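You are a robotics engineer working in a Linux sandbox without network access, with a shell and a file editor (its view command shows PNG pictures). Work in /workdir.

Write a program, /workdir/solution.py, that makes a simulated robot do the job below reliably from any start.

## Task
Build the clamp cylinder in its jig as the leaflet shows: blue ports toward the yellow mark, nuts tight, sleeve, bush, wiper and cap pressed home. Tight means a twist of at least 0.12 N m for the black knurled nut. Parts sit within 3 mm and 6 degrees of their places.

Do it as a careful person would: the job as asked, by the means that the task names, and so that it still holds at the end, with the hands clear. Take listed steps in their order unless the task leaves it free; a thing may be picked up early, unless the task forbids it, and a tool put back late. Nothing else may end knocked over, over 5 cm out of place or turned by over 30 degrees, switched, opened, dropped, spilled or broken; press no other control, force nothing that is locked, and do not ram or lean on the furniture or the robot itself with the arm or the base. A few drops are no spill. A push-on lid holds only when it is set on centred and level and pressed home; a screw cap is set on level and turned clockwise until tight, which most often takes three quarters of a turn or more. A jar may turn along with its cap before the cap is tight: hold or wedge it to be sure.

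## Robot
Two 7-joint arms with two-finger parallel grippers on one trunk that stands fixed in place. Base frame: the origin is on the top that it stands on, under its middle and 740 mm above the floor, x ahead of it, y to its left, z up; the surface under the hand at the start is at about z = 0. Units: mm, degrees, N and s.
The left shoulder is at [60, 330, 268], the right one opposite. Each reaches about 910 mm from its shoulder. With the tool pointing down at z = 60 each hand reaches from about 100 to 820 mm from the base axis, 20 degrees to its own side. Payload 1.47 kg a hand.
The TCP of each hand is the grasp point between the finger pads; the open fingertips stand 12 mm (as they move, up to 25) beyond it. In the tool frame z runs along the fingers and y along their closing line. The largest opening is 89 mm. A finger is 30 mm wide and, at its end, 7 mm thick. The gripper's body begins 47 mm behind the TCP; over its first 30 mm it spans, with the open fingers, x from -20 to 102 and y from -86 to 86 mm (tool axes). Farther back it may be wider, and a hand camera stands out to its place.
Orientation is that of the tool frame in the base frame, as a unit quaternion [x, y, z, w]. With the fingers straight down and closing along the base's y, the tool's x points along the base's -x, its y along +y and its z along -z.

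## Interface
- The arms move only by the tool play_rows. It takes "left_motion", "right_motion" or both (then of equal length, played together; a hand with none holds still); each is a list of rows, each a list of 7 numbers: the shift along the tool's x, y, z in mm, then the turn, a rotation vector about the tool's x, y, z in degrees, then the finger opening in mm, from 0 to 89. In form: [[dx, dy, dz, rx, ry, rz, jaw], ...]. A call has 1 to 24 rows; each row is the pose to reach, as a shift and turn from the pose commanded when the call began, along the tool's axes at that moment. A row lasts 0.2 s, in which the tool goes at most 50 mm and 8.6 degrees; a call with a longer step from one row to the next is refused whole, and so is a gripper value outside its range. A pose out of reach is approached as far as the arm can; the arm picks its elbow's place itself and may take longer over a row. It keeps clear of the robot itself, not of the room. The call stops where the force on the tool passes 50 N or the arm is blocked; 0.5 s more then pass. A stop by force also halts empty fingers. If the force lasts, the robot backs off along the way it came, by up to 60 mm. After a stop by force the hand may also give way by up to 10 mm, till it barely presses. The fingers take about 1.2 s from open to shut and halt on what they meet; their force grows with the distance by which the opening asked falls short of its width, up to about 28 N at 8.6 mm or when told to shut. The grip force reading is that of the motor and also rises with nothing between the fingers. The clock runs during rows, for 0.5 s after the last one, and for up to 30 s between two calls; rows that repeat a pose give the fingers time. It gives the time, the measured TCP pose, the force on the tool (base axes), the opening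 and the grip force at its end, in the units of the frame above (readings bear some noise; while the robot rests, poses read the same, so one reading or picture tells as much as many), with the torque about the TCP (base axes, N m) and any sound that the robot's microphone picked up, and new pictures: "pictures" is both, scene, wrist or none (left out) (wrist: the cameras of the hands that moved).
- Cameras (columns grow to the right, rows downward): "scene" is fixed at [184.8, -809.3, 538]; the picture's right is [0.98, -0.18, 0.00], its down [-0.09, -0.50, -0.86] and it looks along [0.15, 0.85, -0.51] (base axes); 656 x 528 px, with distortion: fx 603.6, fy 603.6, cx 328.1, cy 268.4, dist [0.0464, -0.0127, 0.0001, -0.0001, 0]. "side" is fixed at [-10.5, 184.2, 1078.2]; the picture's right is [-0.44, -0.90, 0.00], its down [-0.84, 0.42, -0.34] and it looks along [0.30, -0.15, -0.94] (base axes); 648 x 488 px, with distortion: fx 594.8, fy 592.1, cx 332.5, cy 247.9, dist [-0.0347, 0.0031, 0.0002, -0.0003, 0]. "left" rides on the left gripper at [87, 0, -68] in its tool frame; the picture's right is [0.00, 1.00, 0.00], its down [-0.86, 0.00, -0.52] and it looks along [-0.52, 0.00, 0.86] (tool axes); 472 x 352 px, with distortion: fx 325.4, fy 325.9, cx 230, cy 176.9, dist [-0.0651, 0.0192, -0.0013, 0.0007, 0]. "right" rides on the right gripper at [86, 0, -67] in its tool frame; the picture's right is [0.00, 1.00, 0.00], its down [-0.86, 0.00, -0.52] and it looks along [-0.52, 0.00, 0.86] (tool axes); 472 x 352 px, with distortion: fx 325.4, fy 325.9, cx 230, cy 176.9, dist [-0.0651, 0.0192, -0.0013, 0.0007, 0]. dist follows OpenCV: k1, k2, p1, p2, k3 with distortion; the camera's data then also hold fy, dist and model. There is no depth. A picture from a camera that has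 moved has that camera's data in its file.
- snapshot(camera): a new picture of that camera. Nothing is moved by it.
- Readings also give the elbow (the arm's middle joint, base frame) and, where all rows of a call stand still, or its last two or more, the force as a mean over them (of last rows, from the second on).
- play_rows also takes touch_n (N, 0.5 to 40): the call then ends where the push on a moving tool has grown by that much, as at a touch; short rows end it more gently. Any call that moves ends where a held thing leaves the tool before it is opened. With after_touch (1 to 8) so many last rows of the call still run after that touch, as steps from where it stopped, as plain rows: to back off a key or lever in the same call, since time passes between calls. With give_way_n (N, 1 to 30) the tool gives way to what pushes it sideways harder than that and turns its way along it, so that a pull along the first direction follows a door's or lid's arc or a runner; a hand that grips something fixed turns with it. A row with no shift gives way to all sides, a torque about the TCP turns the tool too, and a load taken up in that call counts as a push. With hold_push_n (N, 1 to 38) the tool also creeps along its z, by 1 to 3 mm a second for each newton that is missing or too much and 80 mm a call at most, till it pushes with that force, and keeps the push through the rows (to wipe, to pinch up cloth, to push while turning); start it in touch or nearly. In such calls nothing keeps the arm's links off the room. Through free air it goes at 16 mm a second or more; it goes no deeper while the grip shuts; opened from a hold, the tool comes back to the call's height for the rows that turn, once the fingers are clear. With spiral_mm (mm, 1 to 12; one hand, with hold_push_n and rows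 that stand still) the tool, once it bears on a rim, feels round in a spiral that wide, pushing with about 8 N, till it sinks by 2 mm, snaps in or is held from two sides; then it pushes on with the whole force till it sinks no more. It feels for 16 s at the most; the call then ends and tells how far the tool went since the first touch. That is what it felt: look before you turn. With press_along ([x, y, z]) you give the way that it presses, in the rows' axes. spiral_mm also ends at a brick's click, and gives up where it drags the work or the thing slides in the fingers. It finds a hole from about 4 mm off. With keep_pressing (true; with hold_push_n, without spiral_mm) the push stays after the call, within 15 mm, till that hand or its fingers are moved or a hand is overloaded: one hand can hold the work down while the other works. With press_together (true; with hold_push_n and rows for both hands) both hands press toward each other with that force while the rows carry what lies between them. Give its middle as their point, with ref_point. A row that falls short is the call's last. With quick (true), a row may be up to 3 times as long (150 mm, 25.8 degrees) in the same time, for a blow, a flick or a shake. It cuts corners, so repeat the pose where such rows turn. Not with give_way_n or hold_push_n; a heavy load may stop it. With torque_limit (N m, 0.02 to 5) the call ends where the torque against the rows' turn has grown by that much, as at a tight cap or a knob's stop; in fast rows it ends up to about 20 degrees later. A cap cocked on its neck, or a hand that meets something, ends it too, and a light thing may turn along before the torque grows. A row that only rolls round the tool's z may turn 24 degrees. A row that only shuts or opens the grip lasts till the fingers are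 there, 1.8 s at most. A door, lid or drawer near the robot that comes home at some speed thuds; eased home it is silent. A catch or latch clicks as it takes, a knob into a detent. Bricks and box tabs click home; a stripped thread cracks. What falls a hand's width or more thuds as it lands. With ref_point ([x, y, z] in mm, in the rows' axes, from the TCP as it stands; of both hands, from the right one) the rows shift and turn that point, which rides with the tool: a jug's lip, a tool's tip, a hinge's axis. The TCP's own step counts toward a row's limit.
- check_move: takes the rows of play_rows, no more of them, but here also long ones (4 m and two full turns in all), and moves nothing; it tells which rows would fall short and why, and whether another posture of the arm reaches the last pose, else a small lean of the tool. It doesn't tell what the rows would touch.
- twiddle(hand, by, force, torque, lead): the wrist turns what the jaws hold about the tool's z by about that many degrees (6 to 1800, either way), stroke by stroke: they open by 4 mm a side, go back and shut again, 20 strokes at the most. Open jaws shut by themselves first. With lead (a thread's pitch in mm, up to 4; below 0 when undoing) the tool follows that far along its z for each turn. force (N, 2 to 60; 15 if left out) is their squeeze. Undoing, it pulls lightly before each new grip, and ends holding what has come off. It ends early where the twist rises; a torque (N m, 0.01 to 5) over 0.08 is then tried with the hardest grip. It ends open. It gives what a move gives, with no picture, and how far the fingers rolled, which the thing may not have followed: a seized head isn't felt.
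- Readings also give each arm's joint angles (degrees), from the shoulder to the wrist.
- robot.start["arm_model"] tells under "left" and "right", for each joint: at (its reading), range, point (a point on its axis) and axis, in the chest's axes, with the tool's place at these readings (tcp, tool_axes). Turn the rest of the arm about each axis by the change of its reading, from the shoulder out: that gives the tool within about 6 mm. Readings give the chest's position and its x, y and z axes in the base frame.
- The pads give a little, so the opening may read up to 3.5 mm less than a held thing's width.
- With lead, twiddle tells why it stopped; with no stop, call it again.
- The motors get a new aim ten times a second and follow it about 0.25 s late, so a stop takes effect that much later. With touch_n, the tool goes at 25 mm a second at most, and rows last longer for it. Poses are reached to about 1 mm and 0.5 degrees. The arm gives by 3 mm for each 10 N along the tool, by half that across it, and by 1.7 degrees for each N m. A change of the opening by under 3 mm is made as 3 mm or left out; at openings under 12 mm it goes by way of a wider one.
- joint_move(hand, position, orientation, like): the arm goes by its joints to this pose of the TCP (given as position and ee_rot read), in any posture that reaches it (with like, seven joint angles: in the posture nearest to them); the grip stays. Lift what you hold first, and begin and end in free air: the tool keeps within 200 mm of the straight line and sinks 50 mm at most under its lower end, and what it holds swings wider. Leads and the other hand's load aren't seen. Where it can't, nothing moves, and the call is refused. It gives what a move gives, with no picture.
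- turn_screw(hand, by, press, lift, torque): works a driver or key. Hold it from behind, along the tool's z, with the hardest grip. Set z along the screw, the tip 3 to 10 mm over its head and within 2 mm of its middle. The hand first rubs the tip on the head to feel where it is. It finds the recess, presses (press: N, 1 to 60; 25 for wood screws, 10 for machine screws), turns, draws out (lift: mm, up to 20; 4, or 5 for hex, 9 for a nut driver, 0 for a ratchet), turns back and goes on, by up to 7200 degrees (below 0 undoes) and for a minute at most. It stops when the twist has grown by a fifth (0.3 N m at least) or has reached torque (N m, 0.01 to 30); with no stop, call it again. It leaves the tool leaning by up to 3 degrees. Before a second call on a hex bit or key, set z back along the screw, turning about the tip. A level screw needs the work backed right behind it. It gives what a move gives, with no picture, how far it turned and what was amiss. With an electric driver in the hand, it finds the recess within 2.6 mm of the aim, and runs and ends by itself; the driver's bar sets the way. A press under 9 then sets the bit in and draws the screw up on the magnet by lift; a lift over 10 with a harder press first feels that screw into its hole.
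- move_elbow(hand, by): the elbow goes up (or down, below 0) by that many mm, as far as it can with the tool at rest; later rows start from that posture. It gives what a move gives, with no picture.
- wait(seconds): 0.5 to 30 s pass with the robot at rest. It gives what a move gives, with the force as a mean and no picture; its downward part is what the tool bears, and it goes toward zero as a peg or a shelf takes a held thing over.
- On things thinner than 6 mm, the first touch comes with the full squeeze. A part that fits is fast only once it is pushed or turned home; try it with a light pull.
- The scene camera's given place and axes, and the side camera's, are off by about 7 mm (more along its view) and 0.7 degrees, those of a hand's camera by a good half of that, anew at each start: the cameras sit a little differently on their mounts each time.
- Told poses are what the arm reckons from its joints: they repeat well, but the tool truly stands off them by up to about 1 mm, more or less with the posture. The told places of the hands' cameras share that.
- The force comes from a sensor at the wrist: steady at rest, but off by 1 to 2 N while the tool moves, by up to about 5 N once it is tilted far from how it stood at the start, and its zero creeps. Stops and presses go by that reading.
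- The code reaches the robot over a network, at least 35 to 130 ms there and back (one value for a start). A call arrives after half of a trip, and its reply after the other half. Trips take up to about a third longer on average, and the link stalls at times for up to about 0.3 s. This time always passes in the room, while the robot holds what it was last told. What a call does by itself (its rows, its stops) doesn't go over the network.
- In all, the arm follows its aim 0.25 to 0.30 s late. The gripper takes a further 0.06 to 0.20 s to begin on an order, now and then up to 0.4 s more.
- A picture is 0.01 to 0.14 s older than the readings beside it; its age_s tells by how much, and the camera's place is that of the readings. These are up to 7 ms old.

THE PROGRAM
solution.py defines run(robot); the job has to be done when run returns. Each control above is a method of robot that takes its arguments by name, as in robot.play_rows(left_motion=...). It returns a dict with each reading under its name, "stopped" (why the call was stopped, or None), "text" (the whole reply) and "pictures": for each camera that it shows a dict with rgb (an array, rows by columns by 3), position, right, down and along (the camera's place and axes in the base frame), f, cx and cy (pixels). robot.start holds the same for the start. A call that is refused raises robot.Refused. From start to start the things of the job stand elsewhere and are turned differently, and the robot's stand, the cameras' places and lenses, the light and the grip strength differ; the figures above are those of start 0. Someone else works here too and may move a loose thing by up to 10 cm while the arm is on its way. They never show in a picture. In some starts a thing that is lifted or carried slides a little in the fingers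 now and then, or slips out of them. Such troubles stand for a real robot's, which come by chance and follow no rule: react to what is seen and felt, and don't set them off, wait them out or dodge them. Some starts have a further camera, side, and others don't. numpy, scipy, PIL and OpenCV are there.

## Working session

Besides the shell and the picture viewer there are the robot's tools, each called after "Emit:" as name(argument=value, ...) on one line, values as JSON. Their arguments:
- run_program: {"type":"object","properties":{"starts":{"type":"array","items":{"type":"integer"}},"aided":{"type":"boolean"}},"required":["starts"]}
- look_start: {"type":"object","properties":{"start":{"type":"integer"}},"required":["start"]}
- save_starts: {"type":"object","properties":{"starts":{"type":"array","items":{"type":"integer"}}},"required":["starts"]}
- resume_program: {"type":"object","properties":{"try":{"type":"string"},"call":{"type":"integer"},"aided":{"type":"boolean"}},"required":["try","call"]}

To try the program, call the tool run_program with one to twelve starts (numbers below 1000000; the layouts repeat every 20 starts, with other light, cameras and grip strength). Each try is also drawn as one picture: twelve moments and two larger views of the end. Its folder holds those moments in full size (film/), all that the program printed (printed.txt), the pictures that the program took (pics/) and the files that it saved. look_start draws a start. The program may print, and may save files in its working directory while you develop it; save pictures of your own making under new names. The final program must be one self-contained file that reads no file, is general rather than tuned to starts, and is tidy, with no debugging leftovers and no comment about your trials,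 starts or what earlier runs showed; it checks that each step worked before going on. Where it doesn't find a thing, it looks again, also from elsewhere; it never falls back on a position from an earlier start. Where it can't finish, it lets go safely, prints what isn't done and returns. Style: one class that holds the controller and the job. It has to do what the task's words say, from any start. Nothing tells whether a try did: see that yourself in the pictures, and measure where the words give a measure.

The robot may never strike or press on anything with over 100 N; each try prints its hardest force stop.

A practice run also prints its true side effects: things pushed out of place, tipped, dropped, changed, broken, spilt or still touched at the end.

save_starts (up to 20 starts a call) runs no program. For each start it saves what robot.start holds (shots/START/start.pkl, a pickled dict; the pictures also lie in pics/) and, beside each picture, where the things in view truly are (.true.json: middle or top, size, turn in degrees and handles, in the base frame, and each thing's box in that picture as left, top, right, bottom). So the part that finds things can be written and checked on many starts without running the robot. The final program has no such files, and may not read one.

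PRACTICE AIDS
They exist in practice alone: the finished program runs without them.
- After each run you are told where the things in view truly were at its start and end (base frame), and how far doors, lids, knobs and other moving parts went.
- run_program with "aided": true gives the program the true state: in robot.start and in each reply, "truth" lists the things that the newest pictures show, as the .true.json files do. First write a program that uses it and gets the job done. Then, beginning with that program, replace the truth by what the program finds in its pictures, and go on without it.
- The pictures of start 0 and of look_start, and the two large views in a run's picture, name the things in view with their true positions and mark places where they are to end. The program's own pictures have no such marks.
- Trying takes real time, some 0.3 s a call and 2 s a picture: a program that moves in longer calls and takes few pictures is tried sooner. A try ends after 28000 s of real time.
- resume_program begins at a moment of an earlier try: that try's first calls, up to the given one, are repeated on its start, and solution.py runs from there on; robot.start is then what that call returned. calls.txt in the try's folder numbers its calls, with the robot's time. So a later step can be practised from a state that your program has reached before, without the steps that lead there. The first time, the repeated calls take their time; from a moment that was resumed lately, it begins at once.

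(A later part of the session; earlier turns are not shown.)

```bash
cd /workdir && cat src/70_job.py
```

```text
    # ------------------------------------------------------------ keeping track of the bench

    def arm_bases(self):
        return ([prism(self.arms[hand].point[0], 0, 0, 0, 68, 0, 60) for hand in HANDS]
                + [prism(self.arms[hand].point[0], 0, 0, 0, 60, 0, 200) for hand in HANDS]
                + [prism((20, 0), 0, 0, 0, 58, 0, 200)])

    def things(self, without=None):
        """The solids of everything that stands on the bench."""
        parts = [part for part in self.loose + self.built if part is not without]
        return self.furniture.floors + self.furniture.solids + [s for part in parts for s in solids_of(part)]

    def obstacles(self, without=None):
        return self.things(without) + self.arm_bases()

    def missing(self):
        """How many parts of each name have not been located."""
        known = [part.name for part in self.loose + self.built + [self.held] if part and part is not self.unseen]
        return {name: kind.count - known.count(name) for name, kind in PARTS.items()}

    def add_parts(self, views, *window):
        """Takes note of the missing parts that the views show; doubtful ones get a closer look."""
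        wanted, has_fallen = self.missing(), bool(window)
        # A ring may have fallen onto another one.
        known = [part for part in self.loose if wanted["nut"] or wanted[part.name] or not PARTS[part.name].is_ring]
        known = self.arm_bases() + [solid for part in known + self.built for solid in solids_of(part)]
        found = find_parts(views, wanted, self.furniture, known, *window, has_fallen=has_fallen)
        for part in found:
            part.at_start, part.views = not has_fallen, best_views(views, part.position) * has_fallen
            settled = refit(best_views(views, part.position), part, self.furniture.floors)
            if settled.match > part.match - 0.15:
                part.position, part.axes = settled.position, settled.axes
        self.loose += found
        for part in found:
            if part.quality < 0.95 or has_fallen:
                view = self.look_closer(part)
                if view and not self.measure(part, view):
                    self.loose.remove(part)
                    self.furniture.spots.append(prism(part.position, 0, 0, 0, 4, *[part.position[2]] * 2))

    def look_closer(self, part):
        """A close picture of a part, from another side than the last one."""
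        seen_from = bearing(part.position - part.views[-1].origin) if part.views else 90 * len(part.failures)
        return (self.look_at(part.position, 240, leans=(0, 15, -15), yaws=seen_from + np.arange(60, 301, 15))
                or self.look_at(part.position, 280, leans=(15, 0, 31, -15, -30, 50)))

    def take_stock(self):
        self.views = self.survey()
        self.furniture = find_furniture(self.views, self.jig)
        plan = Plan(self.views, (100, -600), (700, 600), 5.0)
        self.bare = plan.points[ndimage.uniform_filter(plan.layer("wood", 0), 9) > 0.9]
        self.add_parts(self.views)
        self.search(self.jig.middle, lambda: not any(self.missing().values()))

    def search(self, near, satisfied):
        """Looks for missing parts from more and more places, round a point first."""
        spots = [self.on_jig(x, y) for x in (-250, -60, 130, 320) for y in range(-600, 601, 200)]
        spots = [at_height(near, 0)] * 2 + sorted(spots, key=lambda spot: apart(spot, near))
        views = []
        for k, spot in enumerate(spot for spot in spots if spot[0] > 0):
            if satisfied():
                return
            side = np.arange(0, 180, 15) + 180 * (k % 2)
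            view = (self.look_at(spot, 330, leans=(15, 31, 0, -15), yaws=side)
                    or self.look_at(spot, 440, leans=(0, 15, 31, -15, 50)))
            if view:
                views.append(view)
                self.add_parts(views[-4:], spot[:2] - 260, spot[:2] + 260)

    def measure(self, part, view, may_be_hidden=False):
        """Refines a loose part's pose from a close view; tells whether it is there."""
        views, floors = copies([view]), self.furniture.floors
        hide_solids(views, self.furniture.spots[:6], 1.0)
        found = refit(views, part, floors)
        if (part.views or found.match < 0.45) and not may_be_hidden:
            lie, doubt = lie_of(part.axes), 0.15
            way = "either" if "either" in PARTS[part.name].patterns else "upright" if lie or is_askew(part) else "fallen"
            yaw = bearing(part.axes[:, 0 if lie else 2])
            other = settle(part.views[-2:] + views, part.name, way, part.position, yaw, floors, True)
            if other and other.match > found.match + (-doubt if part.views else doubt):
                found = other
        self.last_fit = found
        if found.match < 0.3 or found.seen < 12:
            return may_be_hidden
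        if abs(found.axes[:, 2] @ part.axes[:, 2]) < 0.7:
            part.oriented, part.either_end = False, part.name in EITHER_END
        elif found.axes[:, 2] @ part.axes[:, 2] < 0 and -1 not in PARTS[part.name].outlines:
            found.axes = found.axes @ FLIP
        part.position, part.axes, part.views = found.position, found.axes, part.views and part.views + views
        return True

    def orient(self, part):
        """Finds a cover's port, or the cap's open end, and turns the part's axes accordingly."""
        kind = PARTS[part.name]
        if part.oriented or not (kind.period or part.name == "cap"):
            return
        views = list(part.views or self.views * part.at_start)
        turns = ([turn_z(90 * quarter) for quarter in range(4)] if kind.period
                 else [np.eye(3), FLIP])
        for attempt in range(2 * len(turns) + 1):
            verdicts = [shows_mark(views, part, part.axes @ turn) for turn in turns]
            if True in verdicts or (verdicts.count(None) == 1 and len(turns) == 2):
                part.axes = part.axes @ turns[verdicts.index(True in verdicts or None)]
                part.oriented = True
                return
            unseen = [turn for turn, verdict in zip(turns, verdicts) if verdict is None] or turns
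            middle, normal = marked_face(part, part.axes @ unseen[attempt % len(unseen)])
            view = self.look_at(middle, 230, leans=(0, -15, 15, -30), yaws=bearing(-normal) + np.arange(-45, 46, 15))
            if view and not self.measure(part, view):
                self.lose_sight_of(part)
                return
            views += [view] if view else []
        raise Unfinished(f"it could not be seen which way round the {part.name} lies")

    # ------------------------------------------------------------ planning

    def free_seats(self, step):
        """The step's part as it can come to sit; a cover's x runs through its port."""
        taken = [part.corner for part in self.built]
        corners = [corner for corner in map(tuple, TIE_RODS) if corner not in taken] if step.name == "nut" else [(0, 0, 0)]
        return [Record(name=step.name, position=self.on_jig(*corner) + UP * (step.foot + PARTS[step.name].height / 2),
                       axes=turn_z(self.jig.yaw + 180), corner=corner) for corner in corners]

    def seen_by(self, hand, point):
        """A point of the jig as that hand finds it."""
        return point + self.jig_by[hand] - self.jig.middle

    def ways_to_seat(self, held, step, without=None):
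        """The ways to let go of the held part over its place in the cylinder."""
        releases = []
        for seat in self.free_seats(step):
            if PARTS[step.name].period:
                frames = [seat.axes @ held.axes.T]
            else:
                frames = [frame for end in ((1, -1) if held.either_end else (1,))
                          for frame in frames_for(held, end, self.jig.yaw + np.arange(0, 360, 15))]
            for release in list_releases(held, frames, seat.position, self.obstacles(without), step.drops):
                release.seat = seat
                releases.append(release)
        return releases

    def ways_aside(self, held, lie, near, without=None):
        """The ways to set the held part down with that lie on a free piece of the bench."""
        kind, solids = PARTS[held.name], self.obstacles(without)[1:]
        room = np.minimum(distances(self.bare, solids).min(1), np.linalg.norm(self.bare - self.jig.middle, axis=1) - 90)
        room = room - max(kind.radius, 0 if lie else kind.height / 2)
        shoulders = np.array([self.arms[hand].point[0] for hand in HANDS])
        spans = np.linalg.norm(self.bare[:, None] - shoulders, axis=2)
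        costs = (np.maximum(75 - room, 0) / 20 + np.linalg.norm(self.bare - near, axis=1) / 400
                 + np.maximum(spans.max(1) - 620, 0) / 150 + np.maximum(300 - spans.min(1), 0) / 50)
        costs[room < 15] = np.inf
        releases = []
        for _ in range(4):
            spot, cost = self.bare[costs.argmin()], costs.min()
            costs[np.linalg.norm(self.bare - spot, axis=1) < 70] = np.inf
            middle = spot + UP * (kind.height / 2 if lie else kind.radius)
            for release in list_releases(held, frames_for(held, lie, range(0, 360, 30)), middle,
                                         self.obstacles(without), (0, 2, 5)):
                release.cost += cost
                releases.append(release)
        return releases

    def in_reach(self, hand, stations, without=None):
        """The stations that the hand reaches, each with its posture and whole cost, the best first."""
        if not stations:
            return []
        costs, postures = reach_costs(self.arms[hand], stations, self.things(without))
        options = [Record(**{**vars(station), "hand": hand, "posture": posture, "cost": station.cost + cost})
                   for station, cost, posture in zip(stations, costs, postures) if np.isfinite(station.cost + cost)]
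        return sorted(options, key=lambda option: option.cost)

    def choose_grasp(self, part, onward, spare=False):
        """The best grasp of a part from which `onward(held)` has a way to go on; None if there is none."""
        distinct = {}
        for grasp in list_grasps(part, self.furniture.floors, self.obstacles(part), spare):
            distinct.setdefault((grasp.yaw, grasp.lean, grasp.aside), grasp)
        grasps = [grasp for hand in HANDS for grasp in self.in_reach(hand, list(distinct.values()), part)]
        for grasp in grasps:
            grasp.cost += self.doubt(grasp.hand, grasp.posture)
            grasp.cost += sum(0.7 * (hand == grasp.hand) + 3 * (abs(wrap(yaw - grasp.yaw)) < 20 and lean == grasp.lean)
                              for hand, yaw, lean in part.failures)
        best, least, onward_costs = None, np.inf, {}
        round_and_upright = abs(part.axes[2, 2]) > 0.99 and not PARTS[part.name].period
        for grasp in sorted(grasps, key=lambda grasp: grasp.cost):
            if best and grasp.cost > least - min(onward_costs.values()) + 1:
                break
            key = (grasp.hand, grasp.lean, grasp.aside, 0 if round_and_upright else grasp.yaw)
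            if key not in onward_costs:
                held = held_as(part, grasp.position, grasp.axes, grasp.closed)
                onward_costs[key] = min([release.cost + self.doubt(grasp.hand, release.posture)
                                         for release in self.in_reach(grasp.hand, onward(held), part)] + [np.inf])
            if grasp.cost + onward_costs[key] < least:
                best, least = grasp, grasp.cost + onward_costs[key]
        return best

    # ------------------------------------------------------------ picking and setting down

    def lose_sight_of(self, part):
        """Looks for a part that isn't where it was."""
        self.loose.remove(part)
        self.look_for(part)
        for other in self.loose:
            if other.name == part.name and apart(other.position, part.position) < 8:
                other.failures = part.failures

    def pick(self, part, grasp):
        """Takes a part, measuring it again on the way down; tells whether the hand holds it."""
        hand, point = grasp.hand, grip_point(part)
        near = max(40, max(solid[7] for solid in solids_of(part)) + 20 - point[2] + grasp.depth)
        lengthwise = 0 if lie_of(part.axes) and not is_askew(part) else 2
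        planned_yaw, planned_rise = grasp.yaw - bearing(part.axes[:, lengthwise]), math.asin(0.999 * part.axes[2, 2])
        part.failures.append((hand, grasp.yaw, grasp.lean))
        for height in (near + 55, near):
            position, axes = grasp_pose(part, grasp)
            if height > near and grasp.lean < -20:
                view = self.look_at(point, 220, [hand], (0, -15, 15))
            elif height > near or grasp.lean < -20:
                if not self.come_down(hand, position + UP * height, axes, grasp.posture):
                    return False
                view = self.look(hand)
            else:
                self.jaw[hand] = grasp.opening
                self.move(hand, position + UP * height, axes, step=20)
                view = self.look(hand)
            if view and not self.measure(part, view, grasp.lean < -20 and height == near):
                self.lose_sight_of(part)
                return False
            yaw, grasp.yaw = grasp.yaw, planned_yaw + bearing(part.axes[:, lengthwise])
            if (np.linalg.norm(grip_point(part) - point) > 6 or abs(wrap(grasp.yaw - yaw)) > 20
                    or abs(math.asin(0.999 * part.axes[2, 2]) - planned_rise) > 0.15):
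                part.failures.pop()
                return False
        position, axes = grasp_pose(part, grasp)
        self.grip(hand, grasp.opening)
        self.move(hand, position + UP * 25, axes, step=10)
        swing = finger_reach(grasp.closed) - finger_reach(grasp.opening)
        self.feel(hand, position - UP * grasp.flat * (swing + 4), 3.0 if grasp.flat else 5.0)
        if self.pose(hand)[0][2] - position[2] > (0 if grasp.flat else 2.5):
            return False
        if grasp.flat:
            self.move(hand, self.pose(hand)[0] + UP * (0.3 + swing / 2))
        _, width, _, squeeze = grip_for(part)
        self.grip(hand, squeeze)
        self.move(hand)
        if not (squeeze + 0.5 if part.name == "gasket" else width - 6) < self.opening(hand) < grasp.width + 2.5:
            self.grip(hand, grasp.opening + 6)
            return False
        self.held = held_as(part, *self.pose(hand), self.opening(hand))
        self.held.position[1] = 0
        vars(self.held).update(hand=hand, oriented=part.oriented, came_from=part.position, lie=lie_of(part.axes))
        self.loose.remove(part)
        self.held.first_seen = self.see_held()
        self.shift(hand, UP * 15, step=8)
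        return True

    def see_held(self):
        """The pose in which the hand's camera sees a large part held along the fingers; None for any other."""
        held = self.held
        if held.name not in ("end cover", "piston rod", "rod cover") or held.axes[2, 2] > -0.8:
< truncated lines 260-368 >
...   self.orient(part)
            if part not in self.loose:
                return False
            grasp = self.choose_grasp(part, lambda held: self.ways_to_seat(held, step, part))
            if grasp:
                return self.pick(part, grasp)
        if not any(map(self.move_aside, parts)) and not any(map(self.free_up, parts)):
            part = parts[0]
            part.failures.append((None, 0, 0))
            view = self.look_closer(part)
            if view and not self.measure(part, view):
                self.lose_sight_of(part)
        return False

    # ------------------------------------------------------------ putting parts in

    def lower(self, hand, goal, slack):
        """Lowers the held part, feeling round for the way where it is held up; gives how far above the goal it ends."""
        across = self.aim[hand][1][:, 1]
        ahead = np.cross(across, UP)
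        centre, lowest, tries = np.array(goal), np.inf, 0
        target = centre
        while tries < len(FEELS):
            rest = self.force(hand)
            self.feel(hand, target)
            left = self.pose(hand)[0][2] - goal[2]
            if left < slack:
                break
            if left < lowest - 3:
                centre, lowest, tries = target, left, 0
            push = at_height(self.force(hand) - rest, 0)
            if np.linalg.norm(push) > 2 and tries < 4:
                target = target + 0.7 * unit(push)
            else:
                target = centre + FEELS[tries][0] * ahead + FEELS[tries][1] * across
            tries += 1
            self.shift(hand, UP * 3)
            self.move(hand, at_height(target, self.aim[hand][0][2]))
        return left

    def insert(self, step):
        """Puts the held part into its place and lets go; gives its seat, or None where it had to be put aside."""
        held, hand = self.held, self.held.hand
        rise = step.entry - step.foot
        release = self.go_over(self.in_reach(hand, self.ways_to_seat(held, step)), lambda way: rise + 22 - way.drop)
        if release is None:
            return self.put_aside()
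        if (release.axes @ held.axes)[2, 2] < 0:
            held.axes, held.lie = held.axes @ FLIP, -held.lie
        self.follow_slide()
        seat = release.seat
        axes = squared(release.axes, held, seat)
        home = self.seen_by(hand, seat.position) - axes @ held.position
        self.move(hand, home + UP * (rise + 5), axes, step=10)
        left = self.lower(hand, home + UP * (release.drop - 2 * (release.drop == 0)), step.slack)
        wrong_end = step.name == "nut" and left < 2.3  # only one end of a nut catches on the thread
        if left >= step.slack or wrong_end:
            self.feel(hand, at_height(self.aim[hand][0], home[2] + rise + 5), 15.0, 6.0)
            if wrong_end:
                held.axes, held.lie, held.either_end = held.axes @ FLIP, -held.lie, False
            return self.put_aside()
        self.let_go(release.opening)
        self.shift(hand, UP * 12, step=6)
        return seat

    def sight(self, step, seat):
        """The pose of a part in the cylinder, seen from low down; None where it does not show there."""
        view = self.look_at(seat.position, 230, leans=(-35, -25, -15, 0), yaws=self.jig.yaw + np.arange(0, 360, 90))
        if view is None:
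            return None
        kind, home = PARTS[seat.name], self.seen_by(view.camera, seat.position)

        def best(guesses, spread):
            return max((fit_part([view], seat.name, home + shift, axes, spread) for shift, axes in guesses),
                       key=lambda found: found.match)

        rises = (0, NUT_CAUGHT - seat.position[2]) if step.name == "nut" else (0,)
        found = best([(UP * rise, seat.axes) for rise in rises], (1, 1, 0.7, 1, 1, 2 * bool(kind.period)))
        self.last_fit = [found]
        if kind.is_ring and not step.pressed:
            tilt, rise, off = (11, 4.5, 3) if seat.name == "gasket" else (22, 6.5, 1.5)
            cocked = best([(UP * rise + off * heading(low), lying(low, tilt - 90)) for low in range(0, 360, 45)],
                          (1.5, 1.5, 1.5, 5, 5, 0))
            self.last_fit.append(cocked)
            found = cocked if cocked.match > found.match + 0.1 and cocked.tilt > 6 else found
        if found.match < 0.35:
            found = best([(UP * rise, seat.axes) for rise in np.arange(6, step.entry - step.foot + 4, 4)],
                         (2, 2, 1.5, 3, 3, 3 * bool(kind.period)))
            self.last_fit.append(found)
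            found.perched = True
            return found if found.match > 0.55 else None
        found.perched = step.name == "nut" and found.position[2] < (NUT_CAUGHT + seat.position[2]) / 2
        return found

    def nudge(self, ring, seat):
        """Strokes a ring that has come down askew toward its high side, with the slanted fingertips.

        A gasket hangs on the cover's boss and is pushed by its low side; other rings are drawn off the rod's hub.
        """
        high, is_gasket = bearing(-ring.axes[:, 2]), seat.name == "gasket"
        side, radius, over = (high + 180, 27.5, 1.7) if is_gasket else (high, 13, 3.2)
        poses = []
        for azimuth in self.jig.yaw + np.arange(0, 360, 90):
            corner = seat.position + radius * heading(azimuth) + UP * (PARTS[seat.name].height / 2 + over)
            poses += [(corner - axes @ [edge, 0, finger_reach(0)], axes, 0, (wrap(azimuth - side) / 25) ** 2)
                      for axes, edge in ((tool_axes(azimuth + 180, -30), -15), (tool_axes(azimuth, 30), 15))]
        station = self.station(poses)
        hand, floor = station.hand, station.position[2]
        self.feel(hand, station.position + UP * 22, 3.0)
        self.feel(hand, station.position, 2.0, 2.0)
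        for _ in range(4):
            position = self.aim[hand][0]
            self.feel(hand, position + 1.5 * heading(high) - UP * np.clip(position[2] - floor, 0, 4), 4.0, 2.0)
            if not is_gasket and self.pose(hand)[0][2] < floor + 1.5:
                break
        self.shift(hand, UP * 20, step=8)

    def sits(self, step, seat):
        """Looks at a part that has gone into the cylinder and levels it; tells whether it is in its place."""
        self.built.append(seat)
        for _ in range(5):
            found = self.sight(step, seat)
            if found is None:
                self.unseen = seat
                self.look_for(seat)
                is_elsewhere, self.unseen = not self.missing()[seat.name], None
                if is_elsewhere:
                    self.built.remove(seat)
                else:
                    self.doubts.append(f"the {seat.name} was not seen in its place")
                return not is_elsewhere
            if found.perched:
                self.built.remove(seat)
                self.loose.append(loose_part(seat.name, found.position, found.axes))
                if step.name == "nut" and found.position[2] < NUT_CAUGHT:
                    self.loose[-1].axes, self.loose[-1].either_end = found.axes @ FLIP, False
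                return False
            if not is_askew(found):
                return True
            self.nudge(found, seat)
        self.doubts.append(f"the {seat.name} did not lie flat")
        return True

    def seat_below(self, step, part):
        """The free seat over which a part has left the fingers, if there is one."""
        seats = [seat for seat in self.free_seats(step) if apart(seat.position, part.position) < 12]
        return seats[0] if seats and part.name == step.name else None

    # ------------------------------------------------------------ pressing and screwing

    def station(self, poses):
        """Brings whichever hand suits best over one of the (position, axes, opening, cost) poses; gives that one."""
        options = []
        for hand in HANDS:
            stations = [Record(position=self.seen_by(hand, position), axes=axes, opening=opening,
                               cost=cost + 0.5 * (hand in self.parked)) for position, axes, opening, cost in poses]
            for station in stations:
                gap = clearance(GRIPPER_BODY, station.position[None], station.axes[None], self.obstacles())
                station.cost += crowding(gap)[0]
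            options += self.in_reach(hand, stations)
        option = self.go_over(options, lambda option: max(30, 195 - option.position[2]))
        if option is None:
            raise Unfinished("the cylinder could not be reached")
        self.grip(option.hand, option.opening)
        return option

    def push_down(self, hand, force):
        """Presses straight down for a moment, giving way to the sides."""
        axes = self.aim[hand][1]
        self.call("play_rows", **{f"{hand}_motion": [[0, 0, 0, 0, 0, 0, self.jaw[hand]]] * 8}, hold_push_n=force,
                  press_along=(axes.T @ -UP).tolist(), give_way_n=1)

    def press_home(self, step, snaps_before):
        """Presses a part down with the fingertips until it snaps in."""
        top = self.on_jig(0, 0, step.foot + PARTS[step.name].height + 1.2)
        if step.name == "sleeve":
            frames = [tool_axes(self.jig.yaw + turn, -35) for turn in range(45, 360, 90)]
            poses = [(top - axes @ [14, 0, finger_reach(13.5) - 1], axes, 13.5, 0) for axes in frames]
        else:
            opening = 0 if step.name == "cap" else 14
            poses = [(top + UP * finger_reach(opening), tool_axes(self.jig.yaw + turn), opening, 0)
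                     for turn in range(0, 360, 90)]
        for _ in range(3):
            if self.snaps > snaps_before:
                return
            station = self.station(poses)
            hand = station.hand
            self.feel(hand, station.position + UP * 6, 3.0)
            self.feel(hand, station.position - UP * 4, 3.0, 1.5)
            for force in (10, 18, 26, 34):
                if self.snaps == snaps_before:
                    self.push_down(hand, force)
            self.aim[hand] = self.pose(hand)
            self.shift(hand, UP * 14, step=5)
            self.aim[hand] = self.pose(hand)
            self.grip(hand, station.opening + 10)
            self.feel(hand, self.aim[hand][0] + UP * 20, 6.0, 5.0)
        if self.snaps == snaps_before:
            raise Unfinished(f"the {step.name} did not snap home")

    def over_nut(self, nut, height):
        """Brings open fingers down round a nut whose middle is at that height; gives the hand."""
        tangent = bearing(nut.position - self.jig.middle)
        position = at_height(nut.position, height + 21)
        station = self.station([(position, tool_axes(tangent + turn), 22, 0) for turn in (0, 180)])
        if not self.feel(station.hand, station.position):
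            raise Unfinished("the fingers did not get round a nut")
        return station.hand

    def roll(self, hand, angle, **options):
        """Rolls the tool clockwise, following the thread."""
        position, axes = self.aim[hand]
        shares = np.arange(1, math.ceil(abs(angle) / 23.9) + 1) / math.ceil(abs(angle) / 23.9)
        return self.play(hand, [(position, axes @ turn_z(angle * share)) for share in shares], **options)

    def run_down(self, nut):
        """Spins a nut down until it nearly bears on the cover."""
        hand = self.over_nut(nut, NUT_CAUGHT)
        self.roll(hand, -60)
        stroke = ([[0, 0, 0, 0, 0, 0, 13]] + [[0, 0, k / 15, 0, 0, 24 * k, 13] for k in (1, 2, 3, 4, 5, 5)]
                  + [[0, 0, 1 / 3, 0, 0, 24 * k, 21] for k in (5, 4, 3, 2, 1, 0)])
        for _ in range(17):
            if self.call("play_rows", **{f"{hand}_motion": stroke}, torque_limit=0.08)["stopped"]:
                break
        self.aim[hand] = self.pose(hand)
        self.grip(hand, 22)
        self.shift(hand, UP * 25, step=10)

    def tighten(self, nut):
        """Turns a nut until the twist is well over what is asked; gives how far it still went."""
        hand, rolled = self.over_nut(nut, nut.position[2] + 0.5), 0
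        for _ in range(5):
            reply = self.call("twiddle", hand=hand, by=540, force=15, torque=0.2, lead=1)
            rolled += reply.get("fingers rolled", 0)
            if "torque asked for" in str(reply["stopped"]):
                break
        else:
            raise Unfinished("a nut did not get tight")
        self.aim[hand] = self.pose(hand)
        self.grip(hand, 22)
        self.shift(hand, UP * 25, step=10)
        return rolled

    def tighten_all(self):
        """Tightens the nuts crosswise, and goes round again as long as one of them gives."""
        nuts = [part for corner in TIE_RODS for part in self.built if part.corner == tuple(corner)]
        for _ in range(3):
            if max([self.tighten(nut) for nut in nuts]) < 40:
                return

    # ------------------------------------------------------------ the job

    def install(self, step):
        for _ in range(14):
            snaps = self.snaps
            try:
                seat = self.fetch(step) and self.insert(step)
            except Lost:
                part = self.lost_part()
                seat = self.seat_below(step, part) or self.look_for(part)
            if seat and self.sits(step, seat):
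                break
        else:
            raise Unfinished(f"the {step.name} could not be put in")
        if step.pressed:
            self.press_home(step, snaps)
        if step.name == "nut":
            self.run_down(self.built[-1])
            if [part.name for part in self.built].count("nut") == 4:
                self.tighten_all()

    def build(self):
        self.take_stock()
        self.clear_jig()
        for step in STEPS:
            self.install(step)
            self.done += 1

    def let_go_safely(self):
        """Sets down what a hand still holds, if need be where it came from."""
        try:
            self.put_aside()
        except Unfinished:
            held, hand = self.held, self.held.hand
            axes = self.aim[hand][1]
            self.rise(hand)
            self.move(hand, at_height(held.came_from - axes @ held.position, self.aim[hand][0][2]))
            self.feel(hand, at_height(self.aim[hand][0], 0))
            self.let_go(held.width + 10)

    def run(self):
        """Does the job, leaves the hands clear of it, and tells what is not done."""
        try:
            self.build()
        except (Unfinished, self.robot.Refused) as reason:
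            print(f"Stopped: {reason}. Not done: {', '.join(step.name for step in STEPS[self.done:])}.")
        try:
            if self.held:
                self.let_go_safely()
        except Lost:
            print(f"The {self.lost_part().name} slipped out of the fingers.")
        for hand in HANDS:
            self.park(hand)
        for doubt in self.doubts:
            print(f"In doubt: {doubt}.")
        if self.done == len(STEPS):
            print("The cylinder is built.")


def run(robot):
    CylinderBuilder(robot).run()
```

```bash
cd /workdir && sed -n 255,375p src/70_job.py
```

```text
    def see_held(self):
        """The pose in which the hand's camera sees a large part held along the fingers; None for any other."""
        held = self.held
        if held.name not in ("end cover", "piston rod", "rod cover") or held.axes[2, 2] > -0.8:
            return None
        spread = (2, 0.5, 3, 1, 3, 3 * bool(PARTS[held.name].period))
        guess = getattr(held, "first_seen", None) or held
        found = fit([in_tool_frame(self.look(held.hand))], outlines_of(held.name, 1), guess.position, guess.axes,
                    spread, (14, 7, 3, 2))
        return found if found.match > 0.45 else None

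    def follow_slide(self):
        """Takes account of how far the held part has slid in the fingers since it was gripped."""
        held, before = self.held, self.held.first_seen
        now = before and self.see_held()
        if now:
            turn = Rotation.from_matrix(now.axes @ before.axes.T)
            if np.linalg.norm(now.position - before.position) > 3 or turn.magnitude() > 0.045:
                held.position, held.axes = held.position + now.position - before.position, turn.as_matrix() @ held.axes
                held.first_seen = now

    def lost_part(self):
        """Gives the part that has left the fingers, at the place where it did."""
        held, self.held = self.held, None
        position, axes = self.pose(held.hand)
        return loose_part(held.name, position + axes @ held.position, axes @ held.axes)

    def look_for(self, part):
        self.search(part.position, lambda: not self.missing()[part.name])

    def let_go(self, opening):
        """Opens the hand; gives the part at the place where it was let go."""
        held, part = self.held, self.lost_part()
        part.either_end, part.oriented = held.either_end, held.oriented
        self.grip(held.hand, opening)
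        self.move(held.hand)
        return part

    def put_aside(self):
        """Sets the held part down on the bench."""
        held, hand = self.held, self.held.hand
        for lie in next_lies(held.name, held.lie):
            release = self.go_over(self.in_reach(hand, self.ways_aside(held, lie, held.came_from)), lambda _: 20)
            if release:
                break
        else:
            raise Unfinished(f"no free place was found for the {held.name}")
        self.feel(hand, release.position - UP * 1.5, 3.0)
        part = self.let_go(release.opening)
        part.position, part.axes = laid_down(part, self.furniture.floors)
        self.loose.append(part)
        self.shift(hand, UP * 20, step=10)

    def grasp_to_move(self, part):
        grasps = (self.choose_grasp(part, lambda held: self.ways_aside(held, lie, part.position, part), spare=True)
                  for lie in next_lies(part.name, lie_of(part.axes)))
        return next(filter(None, grasps), None)

    def move_aside(self, part):
        """Moves a loose part to a free place; tells whether there was a way to try it."""
        grasp = self.grasp_to_move(part)
        try:
            if grasp and self.pick(part, grasp):
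                self.put_aside()
        except Lost:
            self.look_for(self.lost_part())
        return grasp is not None

    def free_up(self, part):
        """Moves a neighbour that keeps the hand off a part; tells whether there was one."""
        for other in sorted(self.loose, key=lambda other: apart(other.position, part.position)):
            if other is not part and apart(other.position, part.position) < 150:
                self.loose.remove(other)
                helps = self.grasp_to_move(part)
                self.loose.append(other)
                if helps and self.move_aside(other):
                    return True
        return False

    def shielded(self, part):
        """Whether the cylinder would cover a loose part, or leave no easy way to take it."""
        if distances(self.jig.middle, solids_of(part)).min() < 62:
            return True
        if part.name == "end cover" or apart(part.position, self.jig.middle) > 200:
            return False
        fixed = self.furniture.floors + self.furniture.solids + self.arm_bases()
        grasps = list_grasps(part, self.furniture.floors, fixed + [prism(self.jig.middle, self.jig.yaw, 29, 29, 2, 0, 159)])
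        return not any(option.cost < 3 for hand in HANDS for option in self.in_reach(hand, grasps[:150], part))

    def clear_jig(self):
        """Takes away the parts that lie on the jig or so near that the cylinder would shield them."""
        judged = {}
        for _ in range(24):
            judged.update({part: self.shielded(part) for part in self.loose if part not in judged})
            in_the_way = sorted((part for part in self.loose if judged[part] and len(part.failures) < 4),
                                key=lambda part: (len(part.failures), -part.position[2]))
            if not any(map(self.move_aside, in_the_way)) and not any(map(self.free_up, in_the_way)):
                break
        if any(distances(self.jig.middle, solids_of(part)).min() < 43 for part in self.loose):
            raise Unfinished("the jig could not be cleared")

    def fetch(self, step):
        """Gets the step's part into a hand so that it can be put in; tells whether that is done."""
        if not any(part.name == step.name for part in self.loose):
            self.search(self.jig.middle, lambda: any(part.name == step.name for part in self.loose))
        parts = sorted((part for part in self.loose if part.name == step.name),
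                       key=lambda part: (len(part.failures), part.either_end, apart(part.position, self.jig.middle)))
        if not parts:
            raise Unfinished(f"the {step.name} was not found")
        for part in parts:
            if PARTS[part.name].period and lie_of(part.axes) < 1:
                continue
            self.orient(part)
            if part not in self.loose:
                return False
            grasp = self.choose_grasp(part, lambda held: self.ways_to_seat(held, step, part))
            if grasp:
                return self.pick(part, grasp)
        if not any(map(self.move_aside, parts)) and not any(map(self.free_up, parts)):
            part = parts[0]
```

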